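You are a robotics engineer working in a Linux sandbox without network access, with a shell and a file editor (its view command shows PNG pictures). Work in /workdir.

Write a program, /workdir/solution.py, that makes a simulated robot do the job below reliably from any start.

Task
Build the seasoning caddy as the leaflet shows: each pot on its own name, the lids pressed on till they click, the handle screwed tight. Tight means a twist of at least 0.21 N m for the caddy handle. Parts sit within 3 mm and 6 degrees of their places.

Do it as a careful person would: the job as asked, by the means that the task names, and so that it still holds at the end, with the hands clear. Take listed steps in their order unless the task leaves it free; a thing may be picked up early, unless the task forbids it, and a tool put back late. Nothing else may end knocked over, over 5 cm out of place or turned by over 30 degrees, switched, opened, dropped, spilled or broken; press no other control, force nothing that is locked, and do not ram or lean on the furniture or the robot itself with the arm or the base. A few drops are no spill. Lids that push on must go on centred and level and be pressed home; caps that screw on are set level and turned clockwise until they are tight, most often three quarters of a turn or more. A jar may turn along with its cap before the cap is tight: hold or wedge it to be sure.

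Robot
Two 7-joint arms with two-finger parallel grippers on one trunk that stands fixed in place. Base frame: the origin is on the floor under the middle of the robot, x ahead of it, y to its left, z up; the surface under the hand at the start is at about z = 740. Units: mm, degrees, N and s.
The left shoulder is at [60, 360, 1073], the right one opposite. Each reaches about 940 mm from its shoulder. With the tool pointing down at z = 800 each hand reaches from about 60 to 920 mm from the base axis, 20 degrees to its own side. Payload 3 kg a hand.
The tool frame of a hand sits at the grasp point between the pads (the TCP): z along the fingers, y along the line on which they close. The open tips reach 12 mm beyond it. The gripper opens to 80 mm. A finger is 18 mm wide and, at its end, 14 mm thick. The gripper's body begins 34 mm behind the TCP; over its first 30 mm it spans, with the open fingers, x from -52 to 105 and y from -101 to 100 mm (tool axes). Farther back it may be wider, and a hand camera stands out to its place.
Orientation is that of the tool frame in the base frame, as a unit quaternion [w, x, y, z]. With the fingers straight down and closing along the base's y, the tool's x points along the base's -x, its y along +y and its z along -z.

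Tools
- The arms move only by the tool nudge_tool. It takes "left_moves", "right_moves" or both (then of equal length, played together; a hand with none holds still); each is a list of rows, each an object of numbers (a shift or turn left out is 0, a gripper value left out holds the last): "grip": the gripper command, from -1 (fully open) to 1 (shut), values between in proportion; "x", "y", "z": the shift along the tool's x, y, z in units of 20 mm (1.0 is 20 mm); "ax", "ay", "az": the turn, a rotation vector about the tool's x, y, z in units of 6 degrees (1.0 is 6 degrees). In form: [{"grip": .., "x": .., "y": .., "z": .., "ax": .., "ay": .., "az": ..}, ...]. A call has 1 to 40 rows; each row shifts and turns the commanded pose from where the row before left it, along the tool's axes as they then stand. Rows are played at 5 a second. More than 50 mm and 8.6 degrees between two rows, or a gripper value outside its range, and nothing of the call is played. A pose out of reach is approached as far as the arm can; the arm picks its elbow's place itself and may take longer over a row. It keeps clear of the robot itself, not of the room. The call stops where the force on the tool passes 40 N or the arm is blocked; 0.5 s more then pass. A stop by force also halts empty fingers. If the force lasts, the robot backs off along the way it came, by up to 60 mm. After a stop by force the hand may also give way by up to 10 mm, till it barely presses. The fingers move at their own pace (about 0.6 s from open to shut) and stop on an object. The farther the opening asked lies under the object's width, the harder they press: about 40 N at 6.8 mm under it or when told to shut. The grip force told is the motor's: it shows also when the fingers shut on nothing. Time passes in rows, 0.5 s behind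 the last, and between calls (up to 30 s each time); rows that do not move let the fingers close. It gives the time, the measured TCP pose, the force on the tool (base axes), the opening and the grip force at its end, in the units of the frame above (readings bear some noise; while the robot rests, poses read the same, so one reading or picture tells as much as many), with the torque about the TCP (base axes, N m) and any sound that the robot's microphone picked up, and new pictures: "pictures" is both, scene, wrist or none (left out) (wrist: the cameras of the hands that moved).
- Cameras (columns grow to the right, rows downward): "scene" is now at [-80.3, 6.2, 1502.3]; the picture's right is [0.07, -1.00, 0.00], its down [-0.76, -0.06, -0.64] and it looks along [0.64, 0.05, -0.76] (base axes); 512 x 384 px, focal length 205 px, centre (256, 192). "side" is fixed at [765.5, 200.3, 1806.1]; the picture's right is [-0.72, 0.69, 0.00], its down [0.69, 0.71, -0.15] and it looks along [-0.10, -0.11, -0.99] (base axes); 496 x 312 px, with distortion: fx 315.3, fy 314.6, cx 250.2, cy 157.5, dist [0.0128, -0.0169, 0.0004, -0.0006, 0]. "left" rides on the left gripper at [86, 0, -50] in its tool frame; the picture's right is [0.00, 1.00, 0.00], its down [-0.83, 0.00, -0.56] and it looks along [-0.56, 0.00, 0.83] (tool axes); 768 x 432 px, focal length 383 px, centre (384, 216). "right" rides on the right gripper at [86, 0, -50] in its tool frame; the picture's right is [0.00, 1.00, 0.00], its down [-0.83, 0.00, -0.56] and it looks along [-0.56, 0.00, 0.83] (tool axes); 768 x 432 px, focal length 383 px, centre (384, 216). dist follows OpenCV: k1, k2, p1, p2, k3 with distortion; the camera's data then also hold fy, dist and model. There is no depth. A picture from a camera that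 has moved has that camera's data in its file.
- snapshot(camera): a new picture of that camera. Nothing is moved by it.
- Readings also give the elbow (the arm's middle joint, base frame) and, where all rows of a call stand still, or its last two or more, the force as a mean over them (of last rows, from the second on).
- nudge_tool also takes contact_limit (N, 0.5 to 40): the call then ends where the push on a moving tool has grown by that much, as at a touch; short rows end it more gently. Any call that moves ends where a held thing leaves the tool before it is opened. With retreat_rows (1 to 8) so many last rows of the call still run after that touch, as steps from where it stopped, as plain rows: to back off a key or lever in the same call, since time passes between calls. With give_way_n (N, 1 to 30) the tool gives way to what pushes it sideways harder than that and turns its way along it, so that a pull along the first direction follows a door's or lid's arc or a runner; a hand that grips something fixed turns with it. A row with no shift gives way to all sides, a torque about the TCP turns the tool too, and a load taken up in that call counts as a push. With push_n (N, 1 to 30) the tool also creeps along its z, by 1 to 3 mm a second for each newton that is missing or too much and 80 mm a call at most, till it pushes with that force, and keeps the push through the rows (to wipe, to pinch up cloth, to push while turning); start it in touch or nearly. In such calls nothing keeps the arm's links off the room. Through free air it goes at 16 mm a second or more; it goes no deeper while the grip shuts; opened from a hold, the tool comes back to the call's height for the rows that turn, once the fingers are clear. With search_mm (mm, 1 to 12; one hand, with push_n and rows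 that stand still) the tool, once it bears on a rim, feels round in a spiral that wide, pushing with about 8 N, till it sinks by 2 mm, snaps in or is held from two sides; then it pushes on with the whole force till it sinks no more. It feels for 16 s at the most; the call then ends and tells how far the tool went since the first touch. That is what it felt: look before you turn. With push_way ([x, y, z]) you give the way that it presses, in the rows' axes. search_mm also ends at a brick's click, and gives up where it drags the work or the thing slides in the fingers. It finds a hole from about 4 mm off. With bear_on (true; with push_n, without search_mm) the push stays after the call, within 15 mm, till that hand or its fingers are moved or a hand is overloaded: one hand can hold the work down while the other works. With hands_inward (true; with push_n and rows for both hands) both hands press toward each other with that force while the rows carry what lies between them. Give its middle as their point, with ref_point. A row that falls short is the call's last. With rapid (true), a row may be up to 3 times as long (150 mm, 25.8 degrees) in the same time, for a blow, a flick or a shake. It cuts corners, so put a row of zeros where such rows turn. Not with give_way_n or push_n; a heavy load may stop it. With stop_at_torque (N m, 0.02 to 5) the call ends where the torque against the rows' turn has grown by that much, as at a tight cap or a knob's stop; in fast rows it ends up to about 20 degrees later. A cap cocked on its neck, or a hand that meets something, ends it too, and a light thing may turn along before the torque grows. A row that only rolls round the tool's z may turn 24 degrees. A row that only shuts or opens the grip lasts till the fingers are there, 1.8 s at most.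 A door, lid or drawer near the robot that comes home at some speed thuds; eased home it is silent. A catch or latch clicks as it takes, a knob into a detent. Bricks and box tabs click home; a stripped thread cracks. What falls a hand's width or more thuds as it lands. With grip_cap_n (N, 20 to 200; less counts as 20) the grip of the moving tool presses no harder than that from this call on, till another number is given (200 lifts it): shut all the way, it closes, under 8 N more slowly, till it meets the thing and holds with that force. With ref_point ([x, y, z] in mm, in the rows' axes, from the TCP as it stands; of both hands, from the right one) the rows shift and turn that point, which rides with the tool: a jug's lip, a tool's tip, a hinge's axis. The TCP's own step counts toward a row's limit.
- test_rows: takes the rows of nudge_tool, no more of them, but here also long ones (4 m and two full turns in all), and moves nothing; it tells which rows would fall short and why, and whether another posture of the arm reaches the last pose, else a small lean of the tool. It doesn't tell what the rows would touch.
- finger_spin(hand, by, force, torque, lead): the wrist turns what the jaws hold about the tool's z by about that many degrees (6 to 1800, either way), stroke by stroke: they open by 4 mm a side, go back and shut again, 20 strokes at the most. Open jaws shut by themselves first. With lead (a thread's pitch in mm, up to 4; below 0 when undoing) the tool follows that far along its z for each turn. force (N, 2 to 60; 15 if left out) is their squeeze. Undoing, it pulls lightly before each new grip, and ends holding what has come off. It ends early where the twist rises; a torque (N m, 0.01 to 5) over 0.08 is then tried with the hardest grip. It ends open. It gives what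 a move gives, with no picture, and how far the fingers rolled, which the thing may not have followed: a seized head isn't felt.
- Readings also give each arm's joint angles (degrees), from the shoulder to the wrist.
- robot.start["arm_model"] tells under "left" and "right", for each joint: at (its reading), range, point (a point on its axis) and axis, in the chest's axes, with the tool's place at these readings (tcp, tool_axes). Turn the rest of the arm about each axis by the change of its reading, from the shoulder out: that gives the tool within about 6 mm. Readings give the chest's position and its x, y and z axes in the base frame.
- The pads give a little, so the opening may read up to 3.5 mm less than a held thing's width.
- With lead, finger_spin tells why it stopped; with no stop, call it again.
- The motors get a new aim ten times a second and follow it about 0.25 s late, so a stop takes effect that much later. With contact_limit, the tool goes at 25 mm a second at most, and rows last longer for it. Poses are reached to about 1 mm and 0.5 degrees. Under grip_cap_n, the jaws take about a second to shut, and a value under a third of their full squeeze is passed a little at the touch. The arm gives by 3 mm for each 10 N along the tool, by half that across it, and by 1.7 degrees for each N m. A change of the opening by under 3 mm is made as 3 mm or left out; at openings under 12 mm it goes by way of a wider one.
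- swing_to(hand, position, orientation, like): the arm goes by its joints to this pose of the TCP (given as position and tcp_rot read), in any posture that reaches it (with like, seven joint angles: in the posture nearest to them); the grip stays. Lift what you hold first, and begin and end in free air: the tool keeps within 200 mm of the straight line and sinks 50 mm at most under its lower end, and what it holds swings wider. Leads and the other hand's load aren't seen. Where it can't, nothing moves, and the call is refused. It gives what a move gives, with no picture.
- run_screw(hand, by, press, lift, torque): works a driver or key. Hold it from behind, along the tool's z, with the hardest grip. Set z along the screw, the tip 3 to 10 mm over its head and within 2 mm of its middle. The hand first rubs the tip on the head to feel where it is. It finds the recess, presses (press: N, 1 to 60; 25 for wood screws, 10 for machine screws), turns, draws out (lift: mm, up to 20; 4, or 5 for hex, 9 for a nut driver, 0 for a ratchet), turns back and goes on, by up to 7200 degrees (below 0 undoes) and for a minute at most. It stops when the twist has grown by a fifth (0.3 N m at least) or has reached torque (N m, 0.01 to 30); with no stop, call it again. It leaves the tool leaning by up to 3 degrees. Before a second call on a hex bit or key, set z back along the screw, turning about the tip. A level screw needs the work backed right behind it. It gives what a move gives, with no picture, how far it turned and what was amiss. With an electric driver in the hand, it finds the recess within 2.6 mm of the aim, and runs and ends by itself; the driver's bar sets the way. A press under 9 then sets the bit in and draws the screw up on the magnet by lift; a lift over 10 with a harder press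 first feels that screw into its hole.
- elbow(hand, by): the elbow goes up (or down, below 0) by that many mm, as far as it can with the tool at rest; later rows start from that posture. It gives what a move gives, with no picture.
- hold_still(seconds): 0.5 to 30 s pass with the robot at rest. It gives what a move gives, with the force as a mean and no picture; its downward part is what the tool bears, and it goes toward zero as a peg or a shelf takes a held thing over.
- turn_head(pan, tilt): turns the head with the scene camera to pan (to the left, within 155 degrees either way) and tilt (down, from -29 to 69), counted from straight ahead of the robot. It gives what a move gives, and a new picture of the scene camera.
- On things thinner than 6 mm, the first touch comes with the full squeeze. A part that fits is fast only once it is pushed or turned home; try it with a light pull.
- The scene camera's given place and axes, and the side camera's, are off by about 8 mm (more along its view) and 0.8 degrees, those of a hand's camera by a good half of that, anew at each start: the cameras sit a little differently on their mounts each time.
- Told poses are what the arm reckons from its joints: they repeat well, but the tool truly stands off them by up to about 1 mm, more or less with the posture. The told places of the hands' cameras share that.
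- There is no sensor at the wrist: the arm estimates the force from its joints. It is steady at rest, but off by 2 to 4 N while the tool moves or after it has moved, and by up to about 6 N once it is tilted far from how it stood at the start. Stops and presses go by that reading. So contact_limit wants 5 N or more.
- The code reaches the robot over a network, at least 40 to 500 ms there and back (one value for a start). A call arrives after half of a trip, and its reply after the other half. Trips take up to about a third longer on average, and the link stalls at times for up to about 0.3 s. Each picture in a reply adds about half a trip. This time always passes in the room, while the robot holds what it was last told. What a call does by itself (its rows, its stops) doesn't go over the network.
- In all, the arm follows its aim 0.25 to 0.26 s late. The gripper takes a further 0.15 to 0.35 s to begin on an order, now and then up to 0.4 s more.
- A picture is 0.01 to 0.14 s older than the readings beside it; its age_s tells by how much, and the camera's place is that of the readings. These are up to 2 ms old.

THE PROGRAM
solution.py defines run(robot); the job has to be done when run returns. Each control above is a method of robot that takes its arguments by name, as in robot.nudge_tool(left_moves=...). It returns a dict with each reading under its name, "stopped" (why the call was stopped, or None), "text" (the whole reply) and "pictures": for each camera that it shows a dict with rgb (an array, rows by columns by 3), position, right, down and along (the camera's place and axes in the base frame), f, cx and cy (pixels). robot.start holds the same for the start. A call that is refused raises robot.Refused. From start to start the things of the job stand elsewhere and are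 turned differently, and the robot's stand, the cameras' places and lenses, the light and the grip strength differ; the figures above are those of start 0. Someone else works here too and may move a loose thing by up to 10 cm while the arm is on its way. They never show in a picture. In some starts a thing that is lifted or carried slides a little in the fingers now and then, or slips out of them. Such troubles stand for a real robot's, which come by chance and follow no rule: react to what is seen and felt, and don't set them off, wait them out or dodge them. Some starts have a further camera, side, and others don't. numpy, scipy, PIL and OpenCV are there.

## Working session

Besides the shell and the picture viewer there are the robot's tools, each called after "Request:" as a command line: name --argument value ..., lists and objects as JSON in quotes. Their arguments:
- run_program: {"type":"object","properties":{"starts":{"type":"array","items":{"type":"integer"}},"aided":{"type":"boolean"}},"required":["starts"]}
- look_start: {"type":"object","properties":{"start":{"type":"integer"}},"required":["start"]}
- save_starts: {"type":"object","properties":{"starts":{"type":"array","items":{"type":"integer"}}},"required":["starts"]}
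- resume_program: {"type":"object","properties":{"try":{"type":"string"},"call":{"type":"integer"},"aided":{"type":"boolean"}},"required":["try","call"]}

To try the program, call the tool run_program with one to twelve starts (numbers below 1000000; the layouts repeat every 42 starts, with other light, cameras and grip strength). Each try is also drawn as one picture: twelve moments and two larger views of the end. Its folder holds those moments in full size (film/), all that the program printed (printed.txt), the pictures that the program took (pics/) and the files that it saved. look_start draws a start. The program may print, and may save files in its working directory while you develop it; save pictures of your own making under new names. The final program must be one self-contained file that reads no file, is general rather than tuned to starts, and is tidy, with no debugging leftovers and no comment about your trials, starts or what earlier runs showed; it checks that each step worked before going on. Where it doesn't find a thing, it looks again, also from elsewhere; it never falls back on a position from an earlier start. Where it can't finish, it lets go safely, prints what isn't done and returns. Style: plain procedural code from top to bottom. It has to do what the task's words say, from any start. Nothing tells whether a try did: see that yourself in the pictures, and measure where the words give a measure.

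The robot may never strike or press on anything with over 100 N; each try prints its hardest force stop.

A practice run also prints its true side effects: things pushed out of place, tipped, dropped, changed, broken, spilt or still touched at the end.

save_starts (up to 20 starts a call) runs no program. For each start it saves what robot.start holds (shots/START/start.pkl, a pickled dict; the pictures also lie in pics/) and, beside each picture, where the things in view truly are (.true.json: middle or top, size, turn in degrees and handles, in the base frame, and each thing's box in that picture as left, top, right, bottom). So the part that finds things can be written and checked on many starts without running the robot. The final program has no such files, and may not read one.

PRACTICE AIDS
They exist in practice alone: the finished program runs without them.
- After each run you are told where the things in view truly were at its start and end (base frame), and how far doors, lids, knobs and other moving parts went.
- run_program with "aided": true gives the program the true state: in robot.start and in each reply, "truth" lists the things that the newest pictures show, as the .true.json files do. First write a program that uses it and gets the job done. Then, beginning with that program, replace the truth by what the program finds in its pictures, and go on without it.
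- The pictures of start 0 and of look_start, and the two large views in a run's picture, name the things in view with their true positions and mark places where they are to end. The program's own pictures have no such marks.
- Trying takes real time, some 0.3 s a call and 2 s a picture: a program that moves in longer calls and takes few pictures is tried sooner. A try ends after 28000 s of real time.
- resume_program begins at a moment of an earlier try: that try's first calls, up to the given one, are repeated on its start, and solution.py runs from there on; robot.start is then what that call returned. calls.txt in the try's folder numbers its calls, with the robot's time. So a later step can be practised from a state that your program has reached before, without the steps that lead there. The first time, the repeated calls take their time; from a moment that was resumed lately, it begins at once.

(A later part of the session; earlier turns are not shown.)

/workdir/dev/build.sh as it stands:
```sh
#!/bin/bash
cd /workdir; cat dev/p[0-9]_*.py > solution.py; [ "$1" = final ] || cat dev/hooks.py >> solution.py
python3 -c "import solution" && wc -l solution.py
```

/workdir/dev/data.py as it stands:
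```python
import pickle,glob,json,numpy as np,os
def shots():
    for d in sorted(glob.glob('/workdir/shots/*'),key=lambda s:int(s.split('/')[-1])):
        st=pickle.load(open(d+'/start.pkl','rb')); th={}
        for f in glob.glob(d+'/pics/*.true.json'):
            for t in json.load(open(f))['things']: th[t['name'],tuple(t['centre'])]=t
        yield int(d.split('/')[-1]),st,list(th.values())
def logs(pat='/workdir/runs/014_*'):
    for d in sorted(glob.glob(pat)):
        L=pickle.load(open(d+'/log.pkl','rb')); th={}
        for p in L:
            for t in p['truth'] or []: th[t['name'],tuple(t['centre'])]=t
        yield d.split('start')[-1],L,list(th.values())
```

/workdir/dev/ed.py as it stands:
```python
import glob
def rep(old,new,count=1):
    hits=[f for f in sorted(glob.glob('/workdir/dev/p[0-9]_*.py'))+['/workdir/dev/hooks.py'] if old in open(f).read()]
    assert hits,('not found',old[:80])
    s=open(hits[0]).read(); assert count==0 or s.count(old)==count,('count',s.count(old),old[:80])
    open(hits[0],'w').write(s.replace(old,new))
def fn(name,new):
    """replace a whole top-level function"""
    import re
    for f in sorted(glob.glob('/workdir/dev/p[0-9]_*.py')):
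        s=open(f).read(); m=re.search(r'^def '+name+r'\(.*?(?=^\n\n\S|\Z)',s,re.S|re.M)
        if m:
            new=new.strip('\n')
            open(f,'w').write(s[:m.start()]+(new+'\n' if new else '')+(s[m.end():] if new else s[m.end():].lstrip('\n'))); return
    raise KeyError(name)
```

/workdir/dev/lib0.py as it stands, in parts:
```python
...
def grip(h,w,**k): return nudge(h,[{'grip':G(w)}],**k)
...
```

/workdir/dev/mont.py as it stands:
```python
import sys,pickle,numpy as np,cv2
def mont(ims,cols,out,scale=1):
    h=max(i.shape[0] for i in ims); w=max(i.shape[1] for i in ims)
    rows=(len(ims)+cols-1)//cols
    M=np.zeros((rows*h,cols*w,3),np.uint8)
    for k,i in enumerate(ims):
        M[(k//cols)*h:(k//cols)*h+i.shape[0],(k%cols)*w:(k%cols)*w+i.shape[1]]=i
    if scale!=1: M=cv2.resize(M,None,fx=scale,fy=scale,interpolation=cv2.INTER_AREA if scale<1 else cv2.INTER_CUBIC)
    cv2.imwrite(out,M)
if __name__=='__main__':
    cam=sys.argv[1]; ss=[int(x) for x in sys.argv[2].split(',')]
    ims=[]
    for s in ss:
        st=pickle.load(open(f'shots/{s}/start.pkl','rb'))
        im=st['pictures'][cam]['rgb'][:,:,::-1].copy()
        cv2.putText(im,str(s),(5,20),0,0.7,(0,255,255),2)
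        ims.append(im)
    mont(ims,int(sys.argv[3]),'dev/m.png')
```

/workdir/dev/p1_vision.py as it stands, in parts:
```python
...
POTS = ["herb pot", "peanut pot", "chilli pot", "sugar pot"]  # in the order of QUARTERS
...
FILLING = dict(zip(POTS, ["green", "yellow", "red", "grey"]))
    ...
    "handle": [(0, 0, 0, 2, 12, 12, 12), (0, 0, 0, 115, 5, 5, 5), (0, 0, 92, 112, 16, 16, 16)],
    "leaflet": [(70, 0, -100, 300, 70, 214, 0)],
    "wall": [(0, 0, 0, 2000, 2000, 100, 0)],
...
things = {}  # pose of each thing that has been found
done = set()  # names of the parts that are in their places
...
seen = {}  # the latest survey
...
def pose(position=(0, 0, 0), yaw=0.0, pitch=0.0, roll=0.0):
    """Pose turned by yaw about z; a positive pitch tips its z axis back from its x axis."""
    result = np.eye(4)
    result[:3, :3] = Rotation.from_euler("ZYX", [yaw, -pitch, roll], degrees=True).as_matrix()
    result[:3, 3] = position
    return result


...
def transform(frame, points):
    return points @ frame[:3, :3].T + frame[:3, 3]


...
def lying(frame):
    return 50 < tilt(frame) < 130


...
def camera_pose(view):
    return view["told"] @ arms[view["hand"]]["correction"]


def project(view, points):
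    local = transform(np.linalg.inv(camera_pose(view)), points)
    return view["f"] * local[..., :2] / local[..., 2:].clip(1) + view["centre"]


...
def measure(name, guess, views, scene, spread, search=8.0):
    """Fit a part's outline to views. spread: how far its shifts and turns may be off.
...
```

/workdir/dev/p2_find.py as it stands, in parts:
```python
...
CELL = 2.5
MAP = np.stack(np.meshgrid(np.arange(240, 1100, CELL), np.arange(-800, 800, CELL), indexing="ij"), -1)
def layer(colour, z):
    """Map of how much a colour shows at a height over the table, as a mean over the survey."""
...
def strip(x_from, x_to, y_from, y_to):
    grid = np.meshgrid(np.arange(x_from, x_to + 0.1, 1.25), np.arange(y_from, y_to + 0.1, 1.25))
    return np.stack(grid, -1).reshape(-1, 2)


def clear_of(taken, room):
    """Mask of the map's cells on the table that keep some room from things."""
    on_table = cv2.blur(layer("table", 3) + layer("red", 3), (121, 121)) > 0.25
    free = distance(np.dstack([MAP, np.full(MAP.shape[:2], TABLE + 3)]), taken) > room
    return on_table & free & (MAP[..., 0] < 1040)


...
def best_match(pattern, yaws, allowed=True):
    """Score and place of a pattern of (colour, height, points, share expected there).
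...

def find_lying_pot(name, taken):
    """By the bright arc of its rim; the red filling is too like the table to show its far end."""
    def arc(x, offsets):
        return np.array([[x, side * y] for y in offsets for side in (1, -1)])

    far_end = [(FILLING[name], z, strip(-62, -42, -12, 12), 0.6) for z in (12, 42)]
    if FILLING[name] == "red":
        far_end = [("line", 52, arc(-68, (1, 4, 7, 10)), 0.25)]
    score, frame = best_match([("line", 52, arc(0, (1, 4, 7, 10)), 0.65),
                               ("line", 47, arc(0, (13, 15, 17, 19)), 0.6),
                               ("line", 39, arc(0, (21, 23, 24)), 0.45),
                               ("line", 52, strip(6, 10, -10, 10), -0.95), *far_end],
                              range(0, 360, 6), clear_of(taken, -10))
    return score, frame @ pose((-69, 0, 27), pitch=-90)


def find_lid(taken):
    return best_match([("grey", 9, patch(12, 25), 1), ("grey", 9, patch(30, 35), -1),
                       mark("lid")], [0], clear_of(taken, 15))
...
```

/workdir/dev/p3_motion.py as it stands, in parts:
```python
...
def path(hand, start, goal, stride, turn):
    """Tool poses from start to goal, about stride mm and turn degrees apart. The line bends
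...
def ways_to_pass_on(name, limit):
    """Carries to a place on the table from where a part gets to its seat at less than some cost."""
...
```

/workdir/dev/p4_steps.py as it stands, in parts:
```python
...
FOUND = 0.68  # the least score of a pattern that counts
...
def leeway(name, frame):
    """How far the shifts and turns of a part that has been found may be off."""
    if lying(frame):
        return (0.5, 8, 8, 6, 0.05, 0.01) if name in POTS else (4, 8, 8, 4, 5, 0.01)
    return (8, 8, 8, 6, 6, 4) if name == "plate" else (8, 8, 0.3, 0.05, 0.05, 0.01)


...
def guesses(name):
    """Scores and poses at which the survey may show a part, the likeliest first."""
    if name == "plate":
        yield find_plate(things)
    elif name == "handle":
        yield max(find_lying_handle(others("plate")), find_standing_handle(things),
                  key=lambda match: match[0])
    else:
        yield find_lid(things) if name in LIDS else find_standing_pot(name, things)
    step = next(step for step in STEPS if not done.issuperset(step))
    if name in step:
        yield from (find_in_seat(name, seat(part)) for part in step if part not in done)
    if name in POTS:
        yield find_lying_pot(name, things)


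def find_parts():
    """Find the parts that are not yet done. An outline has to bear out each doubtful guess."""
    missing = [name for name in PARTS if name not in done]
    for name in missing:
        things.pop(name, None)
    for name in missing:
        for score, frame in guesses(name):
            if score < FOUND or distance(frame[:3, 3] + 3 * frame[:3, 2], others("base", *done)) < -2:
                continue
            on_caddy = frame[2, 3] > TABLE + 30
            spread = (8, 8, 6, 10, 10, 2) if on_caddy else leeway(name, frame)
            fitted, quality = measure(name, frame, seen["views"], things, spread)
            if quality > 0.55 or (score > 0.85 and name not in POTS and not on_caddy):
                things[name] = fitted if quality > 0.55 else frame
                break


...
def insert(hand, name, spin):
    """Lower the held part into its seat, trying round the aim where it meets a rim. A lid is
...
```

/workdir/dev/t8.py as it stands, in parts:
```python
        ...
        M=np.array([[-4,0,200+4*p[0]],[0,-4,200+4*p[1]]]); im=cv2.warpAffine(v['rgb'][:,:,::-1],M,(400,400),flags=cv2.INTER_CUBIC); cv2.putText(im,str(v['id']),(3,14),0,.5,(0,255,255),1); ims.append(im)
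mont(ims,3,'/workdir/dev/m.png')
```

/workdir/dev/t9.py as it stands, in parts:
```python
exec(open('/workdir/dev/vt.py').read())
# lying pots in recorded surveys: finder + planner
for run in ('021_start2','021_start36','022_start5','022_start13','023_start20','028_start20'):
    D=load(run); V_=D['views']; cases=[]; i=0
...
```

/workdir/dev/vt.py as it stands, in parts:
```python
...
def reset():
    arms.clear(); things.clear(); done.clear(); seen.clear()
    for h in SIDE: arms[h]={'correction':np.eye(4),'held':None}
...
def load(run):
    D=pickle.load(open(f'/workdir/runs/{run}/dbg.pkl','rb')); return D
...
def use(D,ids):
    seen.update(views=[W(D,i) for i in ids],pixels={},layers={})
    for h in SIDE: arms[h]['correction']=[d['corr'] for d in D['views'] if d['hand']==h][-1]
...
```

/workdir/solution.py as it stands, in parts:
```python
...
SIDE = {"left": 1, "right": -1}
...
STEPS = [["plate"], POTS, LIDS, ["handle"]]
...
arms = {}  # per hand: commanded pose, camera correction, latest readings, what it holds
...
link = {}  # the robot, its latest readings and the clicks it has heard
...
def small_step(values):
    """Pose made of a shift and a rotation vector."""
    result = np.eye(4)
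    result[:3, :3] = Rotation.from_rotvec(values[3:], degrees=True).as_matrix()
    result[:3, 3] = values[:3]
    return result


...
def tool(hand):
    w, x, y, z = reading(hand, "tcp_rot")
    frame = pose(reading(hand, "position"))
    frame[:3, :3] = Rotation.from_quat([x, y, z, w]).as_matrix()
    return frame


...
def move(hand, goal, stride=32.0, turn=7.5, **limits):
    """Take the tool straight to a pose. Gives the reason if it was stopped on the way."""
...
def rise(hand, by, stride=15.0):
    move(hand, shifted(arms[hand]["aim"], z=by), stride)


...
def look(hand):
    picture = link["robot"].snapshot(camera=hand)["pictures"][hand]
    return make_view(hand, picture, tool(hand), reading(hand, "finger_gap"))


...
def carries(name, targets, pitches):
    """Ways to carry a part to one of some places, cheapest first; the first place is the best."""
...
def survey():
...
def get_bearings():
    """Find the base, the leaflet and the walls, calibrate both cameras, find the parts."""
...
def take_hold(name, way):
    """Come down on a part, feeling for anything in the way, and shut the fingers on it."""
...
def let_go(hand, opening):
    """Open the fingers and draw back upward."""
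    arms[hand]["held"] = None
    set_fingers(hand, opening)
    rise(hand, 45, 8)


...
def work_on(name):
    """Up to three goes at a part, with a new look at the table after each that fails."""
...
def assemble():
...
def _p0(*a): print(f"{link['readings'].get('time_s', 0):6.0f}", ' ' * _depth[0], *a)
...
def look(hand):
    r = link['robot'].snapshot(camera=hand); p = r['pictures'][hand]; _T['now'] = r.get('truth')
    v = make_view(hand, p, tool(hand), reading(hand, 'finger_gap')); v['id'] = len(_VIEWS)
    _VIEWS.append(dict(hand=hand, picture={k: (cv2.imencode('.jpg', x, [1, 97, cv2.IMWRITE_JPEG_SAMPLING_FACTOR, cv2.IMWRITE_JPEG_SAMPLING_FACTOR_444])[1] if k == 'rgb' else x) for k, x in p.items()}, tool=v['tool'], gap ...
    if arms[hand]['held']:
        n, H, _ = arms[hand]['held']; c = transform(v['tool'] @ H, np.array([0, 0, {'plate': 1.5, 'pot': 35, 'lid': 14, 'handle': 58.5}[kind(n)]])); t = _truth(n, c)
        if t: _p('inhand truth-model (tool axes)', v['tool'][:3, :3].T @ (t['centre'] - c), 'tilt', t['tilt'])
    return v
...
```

```bash
cd /workdir; cat > dev/t10.py <<'EOF'
exec(open('/workdir/dev/vt.py').read())
AX={'021_start2':[46],'021_start36':[85],'022_start5':[39,41],'022_start13':[-152],'023_start20':[106],'028_start20':[-84]}
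def val(colour,z,pts,F):
    P=transform(F,np.c_[pts,np.zeros(len(pts))])[:,:2]; rc=((P-MAP[0,0])/CELL).T
    return map_coordinates(layer(colour,z),rc,order=1).mean()
def arc(x, offsets): return np.array([[x, side * y] for y in offsets for side in (1, -1)])
ims=[]
for run in AX:
    D=load(run); V_=D['views']; cases=[]; i=0
    while i+8<=len(V_):
        if all(abs(V_[j]['tool'][2,3]-1075)<4 for j in range(i,i+8)):
            tr={t['name']:t for v in V_[i:i+8] for t in (v['truth'] or [])}
            ly=[t for n,t in tr.items() if n.endswith('pot') and t['tilt']>60]
            if ly: cases.append((i,ly))
            i+=8
        else: i+=1
    for i,ly in cases[:3]:
        reset(); use(D,range(i,i+8))
        for t,ax in zip(ly,AX[run]):
            name=t['name'].split()[0]+' pot'; c=FILLING[name]
            F=pose((*t['centre'][:2],0),ax)@pose((34,0,0))
            o=''
            for G in (F,F@pose(yaw=180)):
                o+=' | '+' '.join('%.2f'%val(c,z,s,G) for z,s in ((42,strip(-62,-42,-14,14)),(27,strip(-62,-35,10,22)),(27,strip(-62,-35,-22,-10)),(12,strip(-62,-42,-12,12))))
                o+=' T '+' '.join('%.2f'%val('table',z,s,G) for z,s in ((42,strip(-62,-20,-14,14)),(24,strip(-62,-20,10,22)),(24,strip(-62,-20,-22,-10)),(12,strip(-62,-20,-12,12))))
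            print(run[4:].ljust(8),i,name[:6].ljust(6),'rim',' '.join('%.2f'%val('line',z,s,F) for z,s in ((52,arc(0,(1,4,7,10))),(47,arc(0,(13,15,17,19))),(39,arc(0,(21,23,24))),(52,arc(-68,(1,4,7,10))))),o)
            if i==cases[0][0]:
                cc=np.array(t['centre']); vs=sorted(seen['views'],key=lambda v:np.linalg.norm(camera_pose(v)[:3,3]+[250,0,0]-cc))
                for v in vs[:2]:
                    p=project(v,cc[None])[0]; M=np.array([[-2.5,0,150+2.5*p[0]],[0,-2.5,150+2.5*p[1]]]); im=cv2.warpAffine(v['rgb'][:,:,::-1],M,(300,300),flags=cv2.INTER_CUBIC); cv2.putText(im,run+' '+str(v['id']),(3,14),0,.5,(0,255,255),1); ims.append(im)
mont(ims,5,'/workdir/dev/m.png')
EOF
python3 dev/t10.py
```

```text
start2   26 peanut rim 0.80 0.73 0.53 0.26  | 0.53 0.31 0.49 0.19 T 0.00 0.00 0.00 0.00 | 0.00 0.00 0.00 0.00 T 0.91 0.86 0.88 0.78
start2   34 peanut rim 0.79 0.62 0.45 0.26  | 0.58 0.39 0.51 0.26 T 0.00 0.00 0.00 0.00 | 0.00 0.00 0.00 0.00 T 0.91 0.82 0.78 0.62
start2   42 peanut rim 0.78 0.70 0.51 0.27  | 0.52 0.34 0.48 0.23 T 0.00 0.00 0.00 0.00 | 0.00 0.00 0.00 0.00 T 0.91 0.82 0.80 0.62
start36  34 sugar  rim 0.70 0.76 0.42 0.09  | 0.98 0.97 0.96 0.92 T 0.00 0.00 0.00 0.01 | 0.00 0.00 0.00 0.00 T 0.91 0.89 0.91 0.86
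start36  43 sugar  rim 0.71 0.72 0.54 0.09  | 0.98 0.96 0.95 0.92 T 0.00 0.00 0.00 0.01 | 0.00 0.00 0.00 0.00 T 0.89 0.80 0.90 0.79
start36  52 sugar  rim 0.69 0.73 0.50 0.06  | 0.98 0.97 0.96 0.91 T 0.00 0.00 0.00 0.01 | 0.00 0.00 0.00 0.00 T 0.91 0.92 0.90 0.83
start5   27 chilli rim 0.68 0.62 0.61 0.28  | 0.02 0.07 0.04 0.07 T 0.92 0.89 0.91 0.90 | 0.05 0.05 0.05 0.03 T 0.89 0.82 0.81 0.70
start5   27 herb p rim 0.52 0.59 0.45 0.23  | 0.73 0.70 0.71 0.52 T 0.00 0.00 0.00 0.00 | 0.00 0.00 0.00 0.00 T 0.91 0.92 0.91 0.78
start5   35 chilli rim 0.76 0.65 0.59 0.25  | 0.03 0.07 0.04 0.06 T 0.91 0.87 0.89 0.90 | 0.03 0.02 0.02 0.02 T 0.92 0.92 0.83 0.89
start5   35 herb p rim 0.55 0.59 0.59 0.19  | 0.71 0.73 0.67 0.44 T 0.00 0.00 0.00 0.00 | 0.00 0.00 0.00 0.00 T 0.90 0.89 0.88 0.64
start13  26 herb p rim 0.78 0.69 0.65 0.03  | 0.63 0.49 0.39 0.33 T 0.00 0.00 0.00 0.00 | 0.00 0.00 0.00 0.00 T 0.76 0.91 0.89 0.91
start13  34 herb p rim 0.78 0.72 0.66 0.02  | 0.69 0.53 0.59 0.41 T 0.00 0.00 0.00 0.00 | 0.00 0.00 0.00 0.00 T 0.68 0.90 0.88 0.91
start20  40 chilli rim 0.85 0.69 0.37 0.27  | 0.02 0.03 0.04 0.02 T 0.87 0.88 0.91 0.89 | 0.05 0.04 0.03 0.03 T 0.92 0.92 0.92 0.93
start20  48 chilli rim 0.73 0.56 0.48 0.23  | 0.01 0.03 0.01 0.03 T 0.90 0.82 0.90 0.86 | 0.04 0.03 0.03 0.03 T 0.91 0.83 0.92 0.86
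start20  56 chilli rim 0.78 0.57 0.48 0.26  | 0.02 0.03 0.02 0.03 T 0.90 0.80 0.88 0.84 | 0.08 0.07 0.04 0.04 T 0.89 0.81 0.91 0.86
start20  39 sugar  rim 0.62 0.57 0.44 0.16  | 0.98 0.98 0.97 0.97 T 0.00 0.00 0.00 0.00 | 0.97 0.27 0.97 0.38 T 0.00 0.73 0.00 0.56
start20  47 sugar  rim 0.65 0.59 0.52 0.21  | 0.98 0.98 0.97 0.97 T 0.00 0.00 0.00 0.00 | 0.97 0.16 0.97 0.33 T 0.01 0.82 0.00 0.61
start20  59 sugar  rim 0.66 0.57 0.42 0.20  | 0.98 0.98 0.97 0.97 T 0.00 0.00 0.00 0.00 | 0.97 0.23 0.97 0.39 T 0.00 0.76 0.00 0.55
```

View /workdir/dev/m.png

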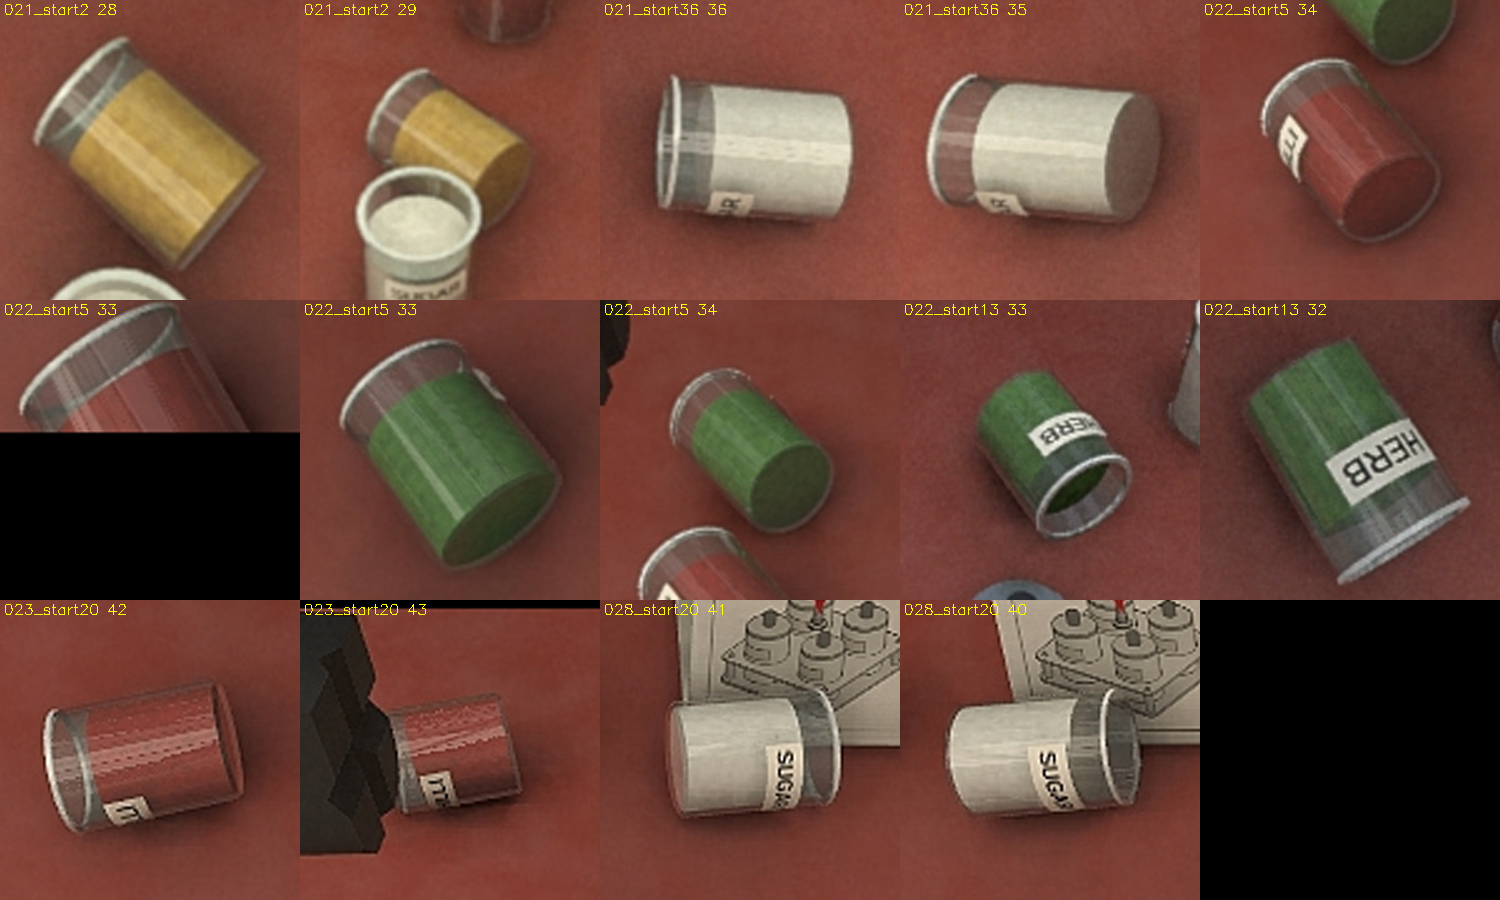

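```bash
cd /workdir; cat > /tmp/e3.py <<'EOF'
import sys; sys.path.insert(0,'/workdir/dev')
from ed import *
fn('find_lying_pot','''
def find_lying_pot(name, taken):
    """Some matches, the best first, for the bright arc of a pot's rim and the body behind it.
    The red filling is too like the table, so there the arc of the pot's bottom has to do."""
    def arc(x, offsets):
        return np.array([[x, side * y] for y in offsets for side in (1, -1)])

    rim = [("line", 52, arc(0, (1, 4, 7, 10)), 0.65), ("line", 47, arc(0, (13, 15, 17, 19)), 0.6),
           ("line", 39, arc(0, (21, 23, 24)), 0.45), ("line", 52, strip(6, 10, -10, 10), -0.95)]
    body = [(FILLING[name], 42, strip(-62, -42, -14, 14), 0.5),
            ("table", 24, strip(-62, -20, 10, 22), -1), ("table", 24, strip(-62, -20, -22, -10), -1)]
    if FILLING[name] == "red":
        body = [("line", 52, arc(-68, (1, 4, 7, 10)), 0.25)]
    allowed = clear_of(taken, -10)
    matches = [best_match(rim + body, range(yaw, yaw + 18, 6), allowed) for yaw in range(0, 360, 18)]
    return [(score, frame @ pose((-69, 0, 27), pitch=-90))
            for score, frame in sorted(matches, key=lambda match: -match[0])[:4]]
''')
rep('''        yield find_lying_pot(name, things)''','''        yield from find_lying_pot(name, things)''')
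rep('''(70, 0, -100, 300, 70, 214, 0)''','''(150, 0, -200, 300, 150, 214, 0)''')
EOF
python3 /tmp/e3.py; cat > dev/t9.py <<'EOF'
exec(open('/workdir/dev/vt.py').read())
# lying pots in recorded surveys: finder + planner
for run in sys.argv[1:] or ('021_start2','021_start36','022_start5','022_start13','023_start20','028_start20'):
    D=load(run); V_=D['views']; cases=[]; i=0
    while i+8<=len(V_):
        if all(abs(V_[j]['tool'][2,3]-1075)<4 for j in range(i,i+8)):
            tr={t['name']:t for v in V_[i:i+8] for t in (v['truth'] or [])}
            ly=[t for n,t in tr.items() if n.endswith('pot') and t['tilt']>60]
            if ly: cases.append((i,ly))
            i+=8
        else: i+=1
    for i,ly in cases[:3]:
        for t in ly:
            reset(); use(D,range(i,i+8)); name=t['name'].split()[0]+' pot'
            things.update(V_[i]['things']); done.update(V_[i]['done']); things.pop(name,None)
            for o in ly: things.pop(o['name'].split()[0]+' pot',None)
            o=''; got=None
            for sc,T in find_lying_pot(name,things):
                F,q=measure(name,T,seen['views'],things,leeway(name,T)); o+=' [%.2f q%.2f e%.0f]'%(sc,q,np.linalg.norm(np.array(t['centre'])-transform(F,np.array([0,0,35]))))
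                if got is None and sc>FOUND and q>.55: got=F
            w=[]
            if got is not None and i==cases[0][0]: things[name]=got; w=ways_to_pass_on(name,np.inf)
            print(run[4:],i,name[:6],o,[(round(x.cost),x.hand,x.grip.height,x.pitch,round(x.pick_spin),x.target[:2,3].round(),round(x.drop_spin)) for x in w[:1]])
EOF
python3 dev/t9.py
```

```text
start2 26 peanut  [1.03 q0.85 e0] [1.02 q0.85 e0] [0.82 q0.84 e0] [0.75 q0.81 e0] [(101, 'left', 58, -78, 180, array([ 460., -200.]), 210)]
start2 34 peanut  [0.96 q0.80 e0] [0.90 q0.00 e24] [0.86 q0.80 e0] [0.81 q0.95 e22] []
start2 42 peanut  [1.03 q0.85 e0] [0.90 q0.85 e0] [0.87 q0.47 e9] [0.74 q0.54 e11] []
start36 34 sugar   [1.01 q0.87 e1] [0.87 q0.87 e1] [0.81 q0.40 e181] [0.81 q0.42 e183] [(101, 'left', 58, -78, 180, array([420., 220.]), 330)]
start36 43 sugar   [1.00 q0.81 e2] [1.00 q0.81 e1] [0.92 q0.45 e246] [0.88 q0.52 e245] []
start36 52 sugar   [0.98 q0.81 e1] [0.87 q0.81 e1] [0.81 q0.32 e168] [0.80 q0.32 e281] []
start5 27 chilli  [1.07 q0.86 e1] [0.92 q0.85 e1] [0.89 q0.86 e1] [0.82 q0.29 e381] [(99, 'left', 58, -78, 180, array([580., 300.]), 255)]
start5 27 herb p  [1.04 q0.74 e1] [0.99 q0.74 e1] [0.92 q0.73 e1] [0.79 q0.58 e12] [(98, 'left', 58, -78, 180, array([ 480., -180.]), 210)]
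start5 35 chilli  [1.06 q0.85 e1] [0.94 q0.85 e1] [0.83 q0.28 e378] [0.83 q0.49 e915] []
start5 35 herb p  [1.04 q0.76 e1] [0.99 q0.76 e1] [0.95 q0.79 e1] [0.87 q0.84 e2] []
start13 26 herb p  [1.01 q0.88 e2] [0.95 q0.88 e2] [0.71 q0.88 e2] [0.66 q0.39 e20] [(15, 'left', 35, -90, 180, array([485., -15.]), 168)]
start13 34 herb p  [0.97 q0.81 e2] [0.91 q0.81 e2] [0.76 q0.81 e2] [0.67 q0.37 e19] []
start20 40 chilli  [1.06 q0.51 e18] [1.03 q0.82 e1] [0.91 q0.48 e266] [0.91 q0.49 e266] [(99, 'left', 58, -78, -180, array([460., -20.]), 255)]
start20 48 chilli  [1.06 q0.88 e2] [0.98 q0.87 e2] [0.84 q0.33 e244] [0.84 q0.28 e360] []
start20 56 chilli  [1.06 q0.84 e3] [1.01 q0.84 e4] [0.91 q0.42 e22] [0.85 q0.31 e246] []
start20 39 sugar   [0.90 q0.77 e2] [0.88 q0.35 e164] [0.87 q0.35 e164] [0.86 q0.45 e165] [(24, 'left', 35, -90, -168, array([565., 345.]), 180)]
start20 47 sugar   [0.87 q0.77 e2] [0.86 q0.40 e165] [0.86 q0.45 e163] [0.85 q0.36 e56] []
start20 59 sugar   [0.86 q0.41 e62] [0.86 q0.24 e158] [0.85 q0.85 e2] [0.85 q0.28 e161] []
```

```bash
cd /workdir; cat > /tmp/e4.py <<'EOF'
import sys; sys.path.insert(0,'/workdir/dev')
from ed import *
rep('''    allowed = clear_of(taken, -10)
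''','''    allowed = clear_of(taken, 0)
''')
EOF
python3 /tmp/e4.py; sed -i "s|o+=' \[%.2f q%.2f e%.0f\]'%(sc,q,|o+=' [%.2f q%.2f %s e%.0f]'%(sc,q,transform(F,np.array([0,0,69]))[:2].round(),|" dev/t9.py; python3 dev/t9.py 021_start36 028_start20 023_start20 | cut -c1-260; python3 - <<'EOF'
import pickle,numpy as np
for r,i in (('021_start36',43),('028_start20',47)):
    D=pickle.load(open(f'/workdir/runs/{r}/dbg.pkl','rb')); print({k:v[:2,3].round().tolist() for k,v in D['views'][i]['things'].items()})
EOF
```

```text
start36 34 sugar   [1.01 q0.87 [713. 288.] e1] [0.87 q0.87 [713. 288.] e1] [0.81 q0.40 [845. 195.] e181] [0.80 q0.36 [844.  38.] e290] [(101, 'left', 58, -78, 180, array([420., 220.]), 330)]
start36 43 sugar   [1.00 q0.81 [713. 289.] e2] [1.00 q0.81 [713. 289.] e1] [0.80 q0.48 [851. 192.] e189] [0.78 q0.29 [844.  44.] e284] []
start36 52 sugar   [0.98 q0.81 [713. 288.] e1] [0.87 q0.81 [713. 288.] e1] [0.80 q0.32 [844.  47.] e281] [0.77 q0.30 [843.  40.] e288] []
start20 39 sugar   [0.90 q0.77 [834. 214.] e2] [0.86 q0.31 [851. 208.] e41] [0.86 q0.34 [824. 212.] e26] [0.85 q0.39 [853. 209.] e38] [(24, 'left', 35, -90, -168, array([565., 345.]), 180)]
start20 47 sugar   [0.87 q0.77 [834. 214.] e2] [0.84 q0.45 [843. 216.] e67] [0.84 q0.75 [834. 214.] e67] [0.84 q0.45 [833. 227.] e15] []
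start20 59 sugar   [0.85 q0.85 [834. 214.] e2] [0.83 q0.79 [834. 214.] e67] [0.83 q0.81 [834. 214.] e67] [0.82 q0.40 [849. 209.] e41] []
start20 40 chilli  [1.06 q0.51 [786. 481.] e18] [1.03 q0.82 [815. 495.] e1] [0.91 q0.48 [634. 329.] e266] [0.91 q0.49 [631. 331.] e266] [(99, 'left', 58, -78, -180, array([460., -20.]), 255)]
start20 48 chilli  [1.06 q0.88 [813. 495.] e2] [0.98 q0.87 [813. 495.] e2] [0.83 q0.23 [833.  62.] e413] [0.83 q0.27 [825. 193.] e264] []
start20 56 chilli  [1.06 q0.84 [811. 494.] e3] [1.01 q0.84 [811. 494.] e4] [0.91 q0.42 [779. 471.] e22] [0.85 q0.31 [845. 241.] e246] []
{'left wall': [0.0, 780.0], 'right wall': [0.0, -710.0], 'leaflet': [848.0, 22.0], 'base': [531.0, 8.0], 'plate': [531.0, 8.0], 'herb pot': [553.0, -48.0], 'peanut pot': [587.0, 29.0], 'chilli pot': [510.0, 63.0], 'sugar pot': [692.0, 252.0], 'lid 1': [778.0, -228.0], 'lid 2': [748.0, -20.0], 'lid 3': [755.0, -365.0], 'lid 4': [618.0, 225.0], 'handle': [574.0, -426.0]}
{'left wall': [0.0, 820.0], 'right wall': [0.0, -668.0], 'leaflet': [845.0, 65.0], 'base': [669.0, 79.0], 'plate': [669.0, 79.0], 'herb pot': [711.0, 37.0], 'peanut pot': [711.0, 121.0], 'chilli pot': [847.0, 370.0], 'sugar pot': [842.0, 146.0], 'lid 1': [479.0, 139.0], 'lid 2': [688.0, 342.0], 'lid 3': [789.0, -100.0], 'lid 4': [800.0, 8.0], 'handle': [671.0, -17.0]}
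```

```bash
cd /workdir; cat > /tmp/e4.py <<'EOF'
import sys; sys.path.insert(0,'/workdir/dev')
from ed import *
rep('''    allowed = clear_of(taken, 0)
    matches = [best_match(rim + body, range(yaw, yaw + 18, 6), allowed) for yaw in range(0, 360, 18)]
''','''    free, matches = clear_of(taken, 8), []
    for yaw in range(0, 360, 18):
        from_middle = np.rint(pose(yaw=yaw)[:2, 0] * 40 / CELL).astype(int)
        matches.append(best_match(rim + body, (yaw - 6, yaw, yaw + 6),
                                  np.roll(free, from_middle, (0, 1))))
''')
rep('''            if quality > 0.55 or (score > 0.85 and name not in POTS and not on_caddy):
                things[name] = fitted if quality > 0.55 else frame
                break
''','''            borne_out = quality > (0.65 if name in POTS and lying(frame) else 0.55)
            if borne_out or (score > 0.85 and name not in POTS and not on_caddy):
                things[name] = fitted if borne_out else frame
                break
''')
EOF
python3 /tmp/e4.py; python3 dev/t9.py | cut -c1-260
```

```text
start2 26 peanut  [1.03 q0.85 [679. 334.] e0] [0.98 q0.85 [679. 334.] e0] [0.80 q0.84 [679. 334.] e0] [0.70 q0.45 [668. 339.] e9] [(101, 'left', 58, -78, 180, array([ 460., -200.]), 210)]
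start2 34 peanut  [0.96 q0.80 [680. 334.] e0] [0.90 q0.80 [680. 334.] e0] [0.90 q0.00 [605. 328.] e24] [0.87 q0.91 [606. 328.] e22] []
start2 42 peanut  [1.03 q0.85 [679. 334.] e0] [0.93 q0.85 [679. 334.] e1] [0.87 q0.47 [615. 320.] e9] [0.78 q0.43 [615. 320.] e9] []
start36 34 sugar   [1.01 q0.87 [713. 288.] e1] [0.84 q0.44 [874.  95.] e199] [0.83 q0.45 [871.  90.] e197] [0.81 q0.87 [713. 288.] e1] [(101, 'left', 58, -78, 180, array([420., 220.]), 330)]
start36 43 sugar   [1.00 q0.81 [713. 289.] e2] [0.87 q0.81 [713. 289.] e1] [0.77 q0.81 [713. 289.] e2] [0.77 q0.43 [875. 100.] e200] []
start36 52 sugar   [0.98 q0.81 [713. 288.] e1] [0.92 q0.82 [713. 288.] e1] [0.78 q0.82 [713. 288.] e1] [0.77 q0.40 [874.  97.] e203] []
start5 27 chilli  [1.07 q0.86 [639. 507.] e1] [0.92 q0.85 [639. 507.] e1] [0.89 q0.86 [639. 507.] e1] [0.78 q0.42 [842. 142.] e388] [(99, 'left', 58, -78, 180, array([580., 300.]), 255)]
start5 27 herb p  [1.04 q0.74 [747. 511.] e1] [1.00 q0.74 [747. 511.] e1] [0.91 q0.75 [748. 510.] e1] [0.85 q0.82 [747. 511.] e1] [(98, 'left', 58, -78, 180, array([ 480., -180.]), 210)]
start5 35 chilli  [1.06 q0.85 [640. 507.] e1] [0.92 q0.85 [639. 507.] e1] [0.90 q0.87 [640. 507.] e1] [0.85 q0.42 [844. 100.] e434] []
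start5 35 herb p  [1.04 q0.76 [748. 510.] e1] [1.04 q0.77 [747. 510.] e1] [0.97 q0.75 [748. 510.] e1] [0.89 q0.81 [747. 511.] e2] []
start13 26 herb p  [1.01 q0.88 [660. 288.] e2] [1.00 q0.88 [660. 288.] e2] [0.68 q0.45 [676. 300.] e23] [0.59 q0.88 [660. 288.] e2] [(15, 'left', 35, -90, 180, array([485., -15.]), 168)]
start13 34 herb p  [0.97 q0.81 [661. 288.] e2] [0.96 q0.81 [661. 288.] e2] [0.67 q0.37 [672. 294.] e19] [0.65 q0.40 [674. 293.] e19] []
start20 40 chilli  [1.06 q0.51 [786. 481.] e18] [1.05 q0.58 [799. 490.] e8] [0.87 q0.81 [815. 495.] e1] [0.87 q0.30 [875. 108.] e343] [(95, 'left', 58, -78, -180, array([420.,  40.]), 300)]
start20 48 chilli  [1.06 q0.88 [813. 495.] e2] [0.86 q0.40 [880. 246.] e239] [0.83 q0.30 [864. 105.] e369] [0.83 q0.40 [878. 121.] e322] []
start20 56 chilli  [1.06 q0.84 [811. 494.] e3] [0.93 q0.83 [811. 494.] e3] [0.89 q0.40 [876.  49.] e433] [0.89 q0.41 [778. 471.] e21] []
start20 39 sugar   [0.90 q0.77 [834. 214.] e2] [0.86 q0.41 [881. 249.] e22] [0.86 q0.40 [880. 250.] e25] [0.86 q0.77 [834. 214.] e2] [(24, 'left', 35, -90, -168, array([565., 345.]), 180)]
start20 47 sugar   [0.89 q0.40 [880. 249.] e22] [0.87 q0.77 [834. 214.] e2] [0.87 q0.44 [880. 250.] e25] [0.86 q0.77 [834. 214.] e2] []
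start20 59 sugar   [0.86 q0.46 [881. 247.] e24] [0.86 q0.40 [880. 249.] e25] [0.85 q0.85 [834. 214.] e2] [0.84 q0.85 [834. 214.] e2] []
```

```bash
cd /workdir; cat > /tmp/e4.py <<'EOF'
import sys; sys.path.insert(0,'/workdir/dev')
from ed import *
rep('''    free, matches = clear_of(taken, 8), []
''','''    rim_room, body_room, matches = clear_of(taken, 0), clear_of(taken, 8), []
''')
rep('''np.roll(free, from_middle, (0, 1))))''','''rim_room & np.roll(body_room, from_middle, (0, 1))))''')
EOF
python3 /tmp/e4.py; python3 dev/t9.py 028_start20 | cut -c1-260
cat > dev/x6.py <<'EOF'

def _run(robot):
    link.update(robot=robot, readings=robot.start, clicks=0)
    for hand in SIDE: arms[hand] = {"aim": tool(hand), "correction": np.eye(4), "held": None, "parked": False}
    get_bearings()
    work_on("plate")
    for name, tip, h in (("chilli pot", 38, 60), ("herb pot", 38, 60), ("sugar pot", 36, 70), ("peanut pot", -36, 70)):
        ways = carries(name, [things[name]], (0,))
        if not ways or not take_hold(name, ways[0]): continue
        hand = ways[0].hand; rise(hand, h)
        move(hand, arms[hand]["aim"] @ small_step(np.array([0, 0, 0, tip * 0.5, tip, 0])))
        let_go(hand, 80); rise(hand, 60); _p0(name, [(t['centre'], t['tilt']) for t in (look(hand), _T['now'])[1] if name.split()[0] in t['name']])
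        survey()
    del STEPS[2:]
    assemble()
    print(sorted(done))
EOF
dev/build.sh; cat dev/x6.py >> solution.py
```

```text
start20 39 sugar   [0.90 q0.77 [834. 214.] e2] [0.86 q0.77 [834. 214.] e2] [0.82 q0.42 [823. 225.] e14] [0.80 q0.36 [810. 221.] e6] [(24, 'left', 35, -90, -168, array([565., 345.]), 180)]
start20 47 sugar   [0.87 q0.77 [834. 214.] e2] [0.86 q0.77 [834. 214.] e2] [0.84 q0.45 [833. 227.] e15] [0.79 q0.38 [827. 218.] e12] []
start20 59 sugar   [0.85 q0.85 [834. 214.] e2] [0.84 q0.85 [834. 214.] e2] [0.81 q0.48 [827. 228.] e14] [0.78 q0.39 [813. 222.] e2] []
1485 solution.py
```

Request:
run_program --starts '[13,5]' --aided true

```text
start 13: the program ran to its end; ended at 778 s after 461 calls; force stops 0; side effects: none; picture: runs/030_start13/film.png
truly, at the start (base frame, mm): caddy base middle [678.0, -2.0, 766.0], turned 162.0 degrees; caddy well plate middle [541.0, -220.0, 755.0], turned 9.0 degrees; chilli seasoning pot middle [380.0, 180.0, 775.0], turned -169.0 degrees; sugar seasoning pot middle [743.0, 205.0, 775.0], turned 128.0 degrees; peanut seasoning pot middle [525.0, 216.0, 775.0], turned -94.0 degrees; herb seasoning pot middle [792.0, 355.0, 775.0], turned 113.0 degrees; seasoning pot lid middle [481.0, 115.0, 754.0], turned 140.0 degrees; seasoning pot lid middle [637.0, 352.0, 754.0], turned 144.0 degrees; seasoning pot lid middle [931.0, -324.0, 754.0], turned 163.0 degrees; seasoning pot lid middle [770.0, -342.0, 754.0], turned 4.0 degrees; caddy handle middle [528.0, -444.0, 754.0], turned 167.0 degrees; wooden plate rest middle [514.0, -245.0, 747.0], turned -84.0 degrees; wooden peg stand middle [620.0, -405.0, 751.0], turned -90.0 degrees
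truly, at the end (base frame, mm): caddy base middle [677.0, -2.0, 766.0], turned 162.0 degrees; caddy well plate middle [677.0, -2.0, 777.0], turned -18.0 degrees; chilli seasoning pot middle [729.0, 25.0, 782.0], turned -160.0 degrees; sugar seasoning pot middle [650.0, 52.0, 782.0], turned -55.0 degrees; peanut seasoning pot middle [704.0, -56.0, 782.0], turned -142.0 degrees; herb seasoning pot middle [624.0, -29.0, 782.0], turned 107.0 degrees; seasoning pot lid middle [481.0, 115.0, 754.0], turned 140.0 degrees; seasoning pot lid middle [637.0, 352.0, 754.0], turned 144.0 degrees; seasoning pot lid middle [931.0, -324.0, 754.0], turned 163.0 degrees; seasoning pot lid middle [770.0, -342.0, 754.0], turned 4.0 degrees; caddy handle middle [528.0, -444.0, 754.0], turned 167.0 degrees; wooden plate rest middle [513.0, -245.0, 747.0], turned -84.0 degrees; caddy leaflet middle [934.0, -18.0, 873.0], turned -89.0 degrees; wooden peg stand middle [620.0, -405.0, 751.0], turned -90.0 degrees
   154  chilli pot [([376.0, 73.0, 767.0], 90)]
   215  herb pot [([697.0, 305.0, 767.0], 90)]
   279  sugar pot [([740.0, 204.0, 767.0], 90)]
   357  peanut pot [([544.0, 275.0, 775.0], 0)]
['chilli pot', 'herb pot', 'peanut pot', 'plate', 'sugar pot']
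cpu 112 views 84 time 778.0 done 5 elbow 230 surveys 5

start 5: the program ran to its end; ended at 729 s after 394 calls; force stops 0; side effects: none; picture: runs/030_start5/film.png
truly, at the start (base frame, mm): caddy base middle [693.0, 103.0, 766.0], turned 99.0 degrees; caddy well plate middle [478.0, 5.0, 741.0], turned 92.0 degrees; chilli seasoning pot middle [588.0, 471.0, 775.0], turned -133.0 degrees; sugar seasoning pot middle [683.0, 334.0, 775.0], turned 60.0 degrees; peanut seasoning pot middle [465.0, 329.0, 775.0], turned 84.0 degrees; herb seasoning pot middle [696.0, 466.0, 775.0], turned 54.0 degrees; seasoning pot lid middle [497.0, 227.0, 754.0], turned -89.0 degrees; seasoning pot lid middle [474.0, 140.0, 754.0], turned -172.0 degrees; seasoning pot lid middle [748.0, -348.0, 754.0], turned -107.0 degrees; seasoning pot lid middle [753.0, -236.0, 754.0], turned -89.0 degrees; caddy handle middle [560.0, -421.0, 754.0], turned 167.0 degrees; wooden plate rest middle [630.0, -170.0, 747.0], turned -90.0 degrees; wooden peg stand middle [621.0, -340.0, 751.0], turned -113.0 degrees; caddy leaflet middle [910.0, 16.0, 873.0], turned -90.0 degrees
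truly, at the end (base frame, mm): caddy base middle [692.0, 102.0, 766.0], turned 99.0 degrees; caddy well plate middle [692.0, 101.0, 777.0], turned 99.0 degrees; chilli seasoning pot middle [739.0, 65.0, 782.0], turned -91.0 degrees; sugar seasoning pot middle [728.0, 148.0, 782.0], turned -12.0 degrees; peanut seasoning pot middle [656.0, 53.0, 782.0], turned 77.0 degrees; herb seasoning pot middle [643.0, 136.0, 782.0], turned 81.0 degrees; seasoning pot lid middle [497.0, 227.0, 754.0], turned -89.0 degrees; seasoning pot lid middle [474.0, 140.0, 754.0], turned -172.0 degrees; seasoning pot lid middle [748.0, -348.0, 754.0], turned -107.0 degrees; seasoning pot lid middle [753.0, -236.0, 754.0], turned -89.0 degrees; caddy handle middle [560.0, -421.0, 754.0], turned 167.0 degrees; caddy leaflet middle [910.0, 16.0, 873.0], turned -90.0 degrees; wooden plate rest middle [630.0, -170.0, 747.0], turned -90.0 degrees; wooden peg stand middle [621.0, -340.0, 751.0], turned -113.0 degrees
   168  chilli pot [([604.0, 482.0, 767.0], 90)]
   244  herb pot [([718.0, 486.0, 767.0], 90)]
   324  sugar pot [([624.0, 301.0, 775.0], 0)]
['chilli pot', 'herb pot', 'peanut pot', 'plate', 'sugar pot']
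cpu 86 views 80 time 728.7 done 5 elbow 202 surveys 5
```

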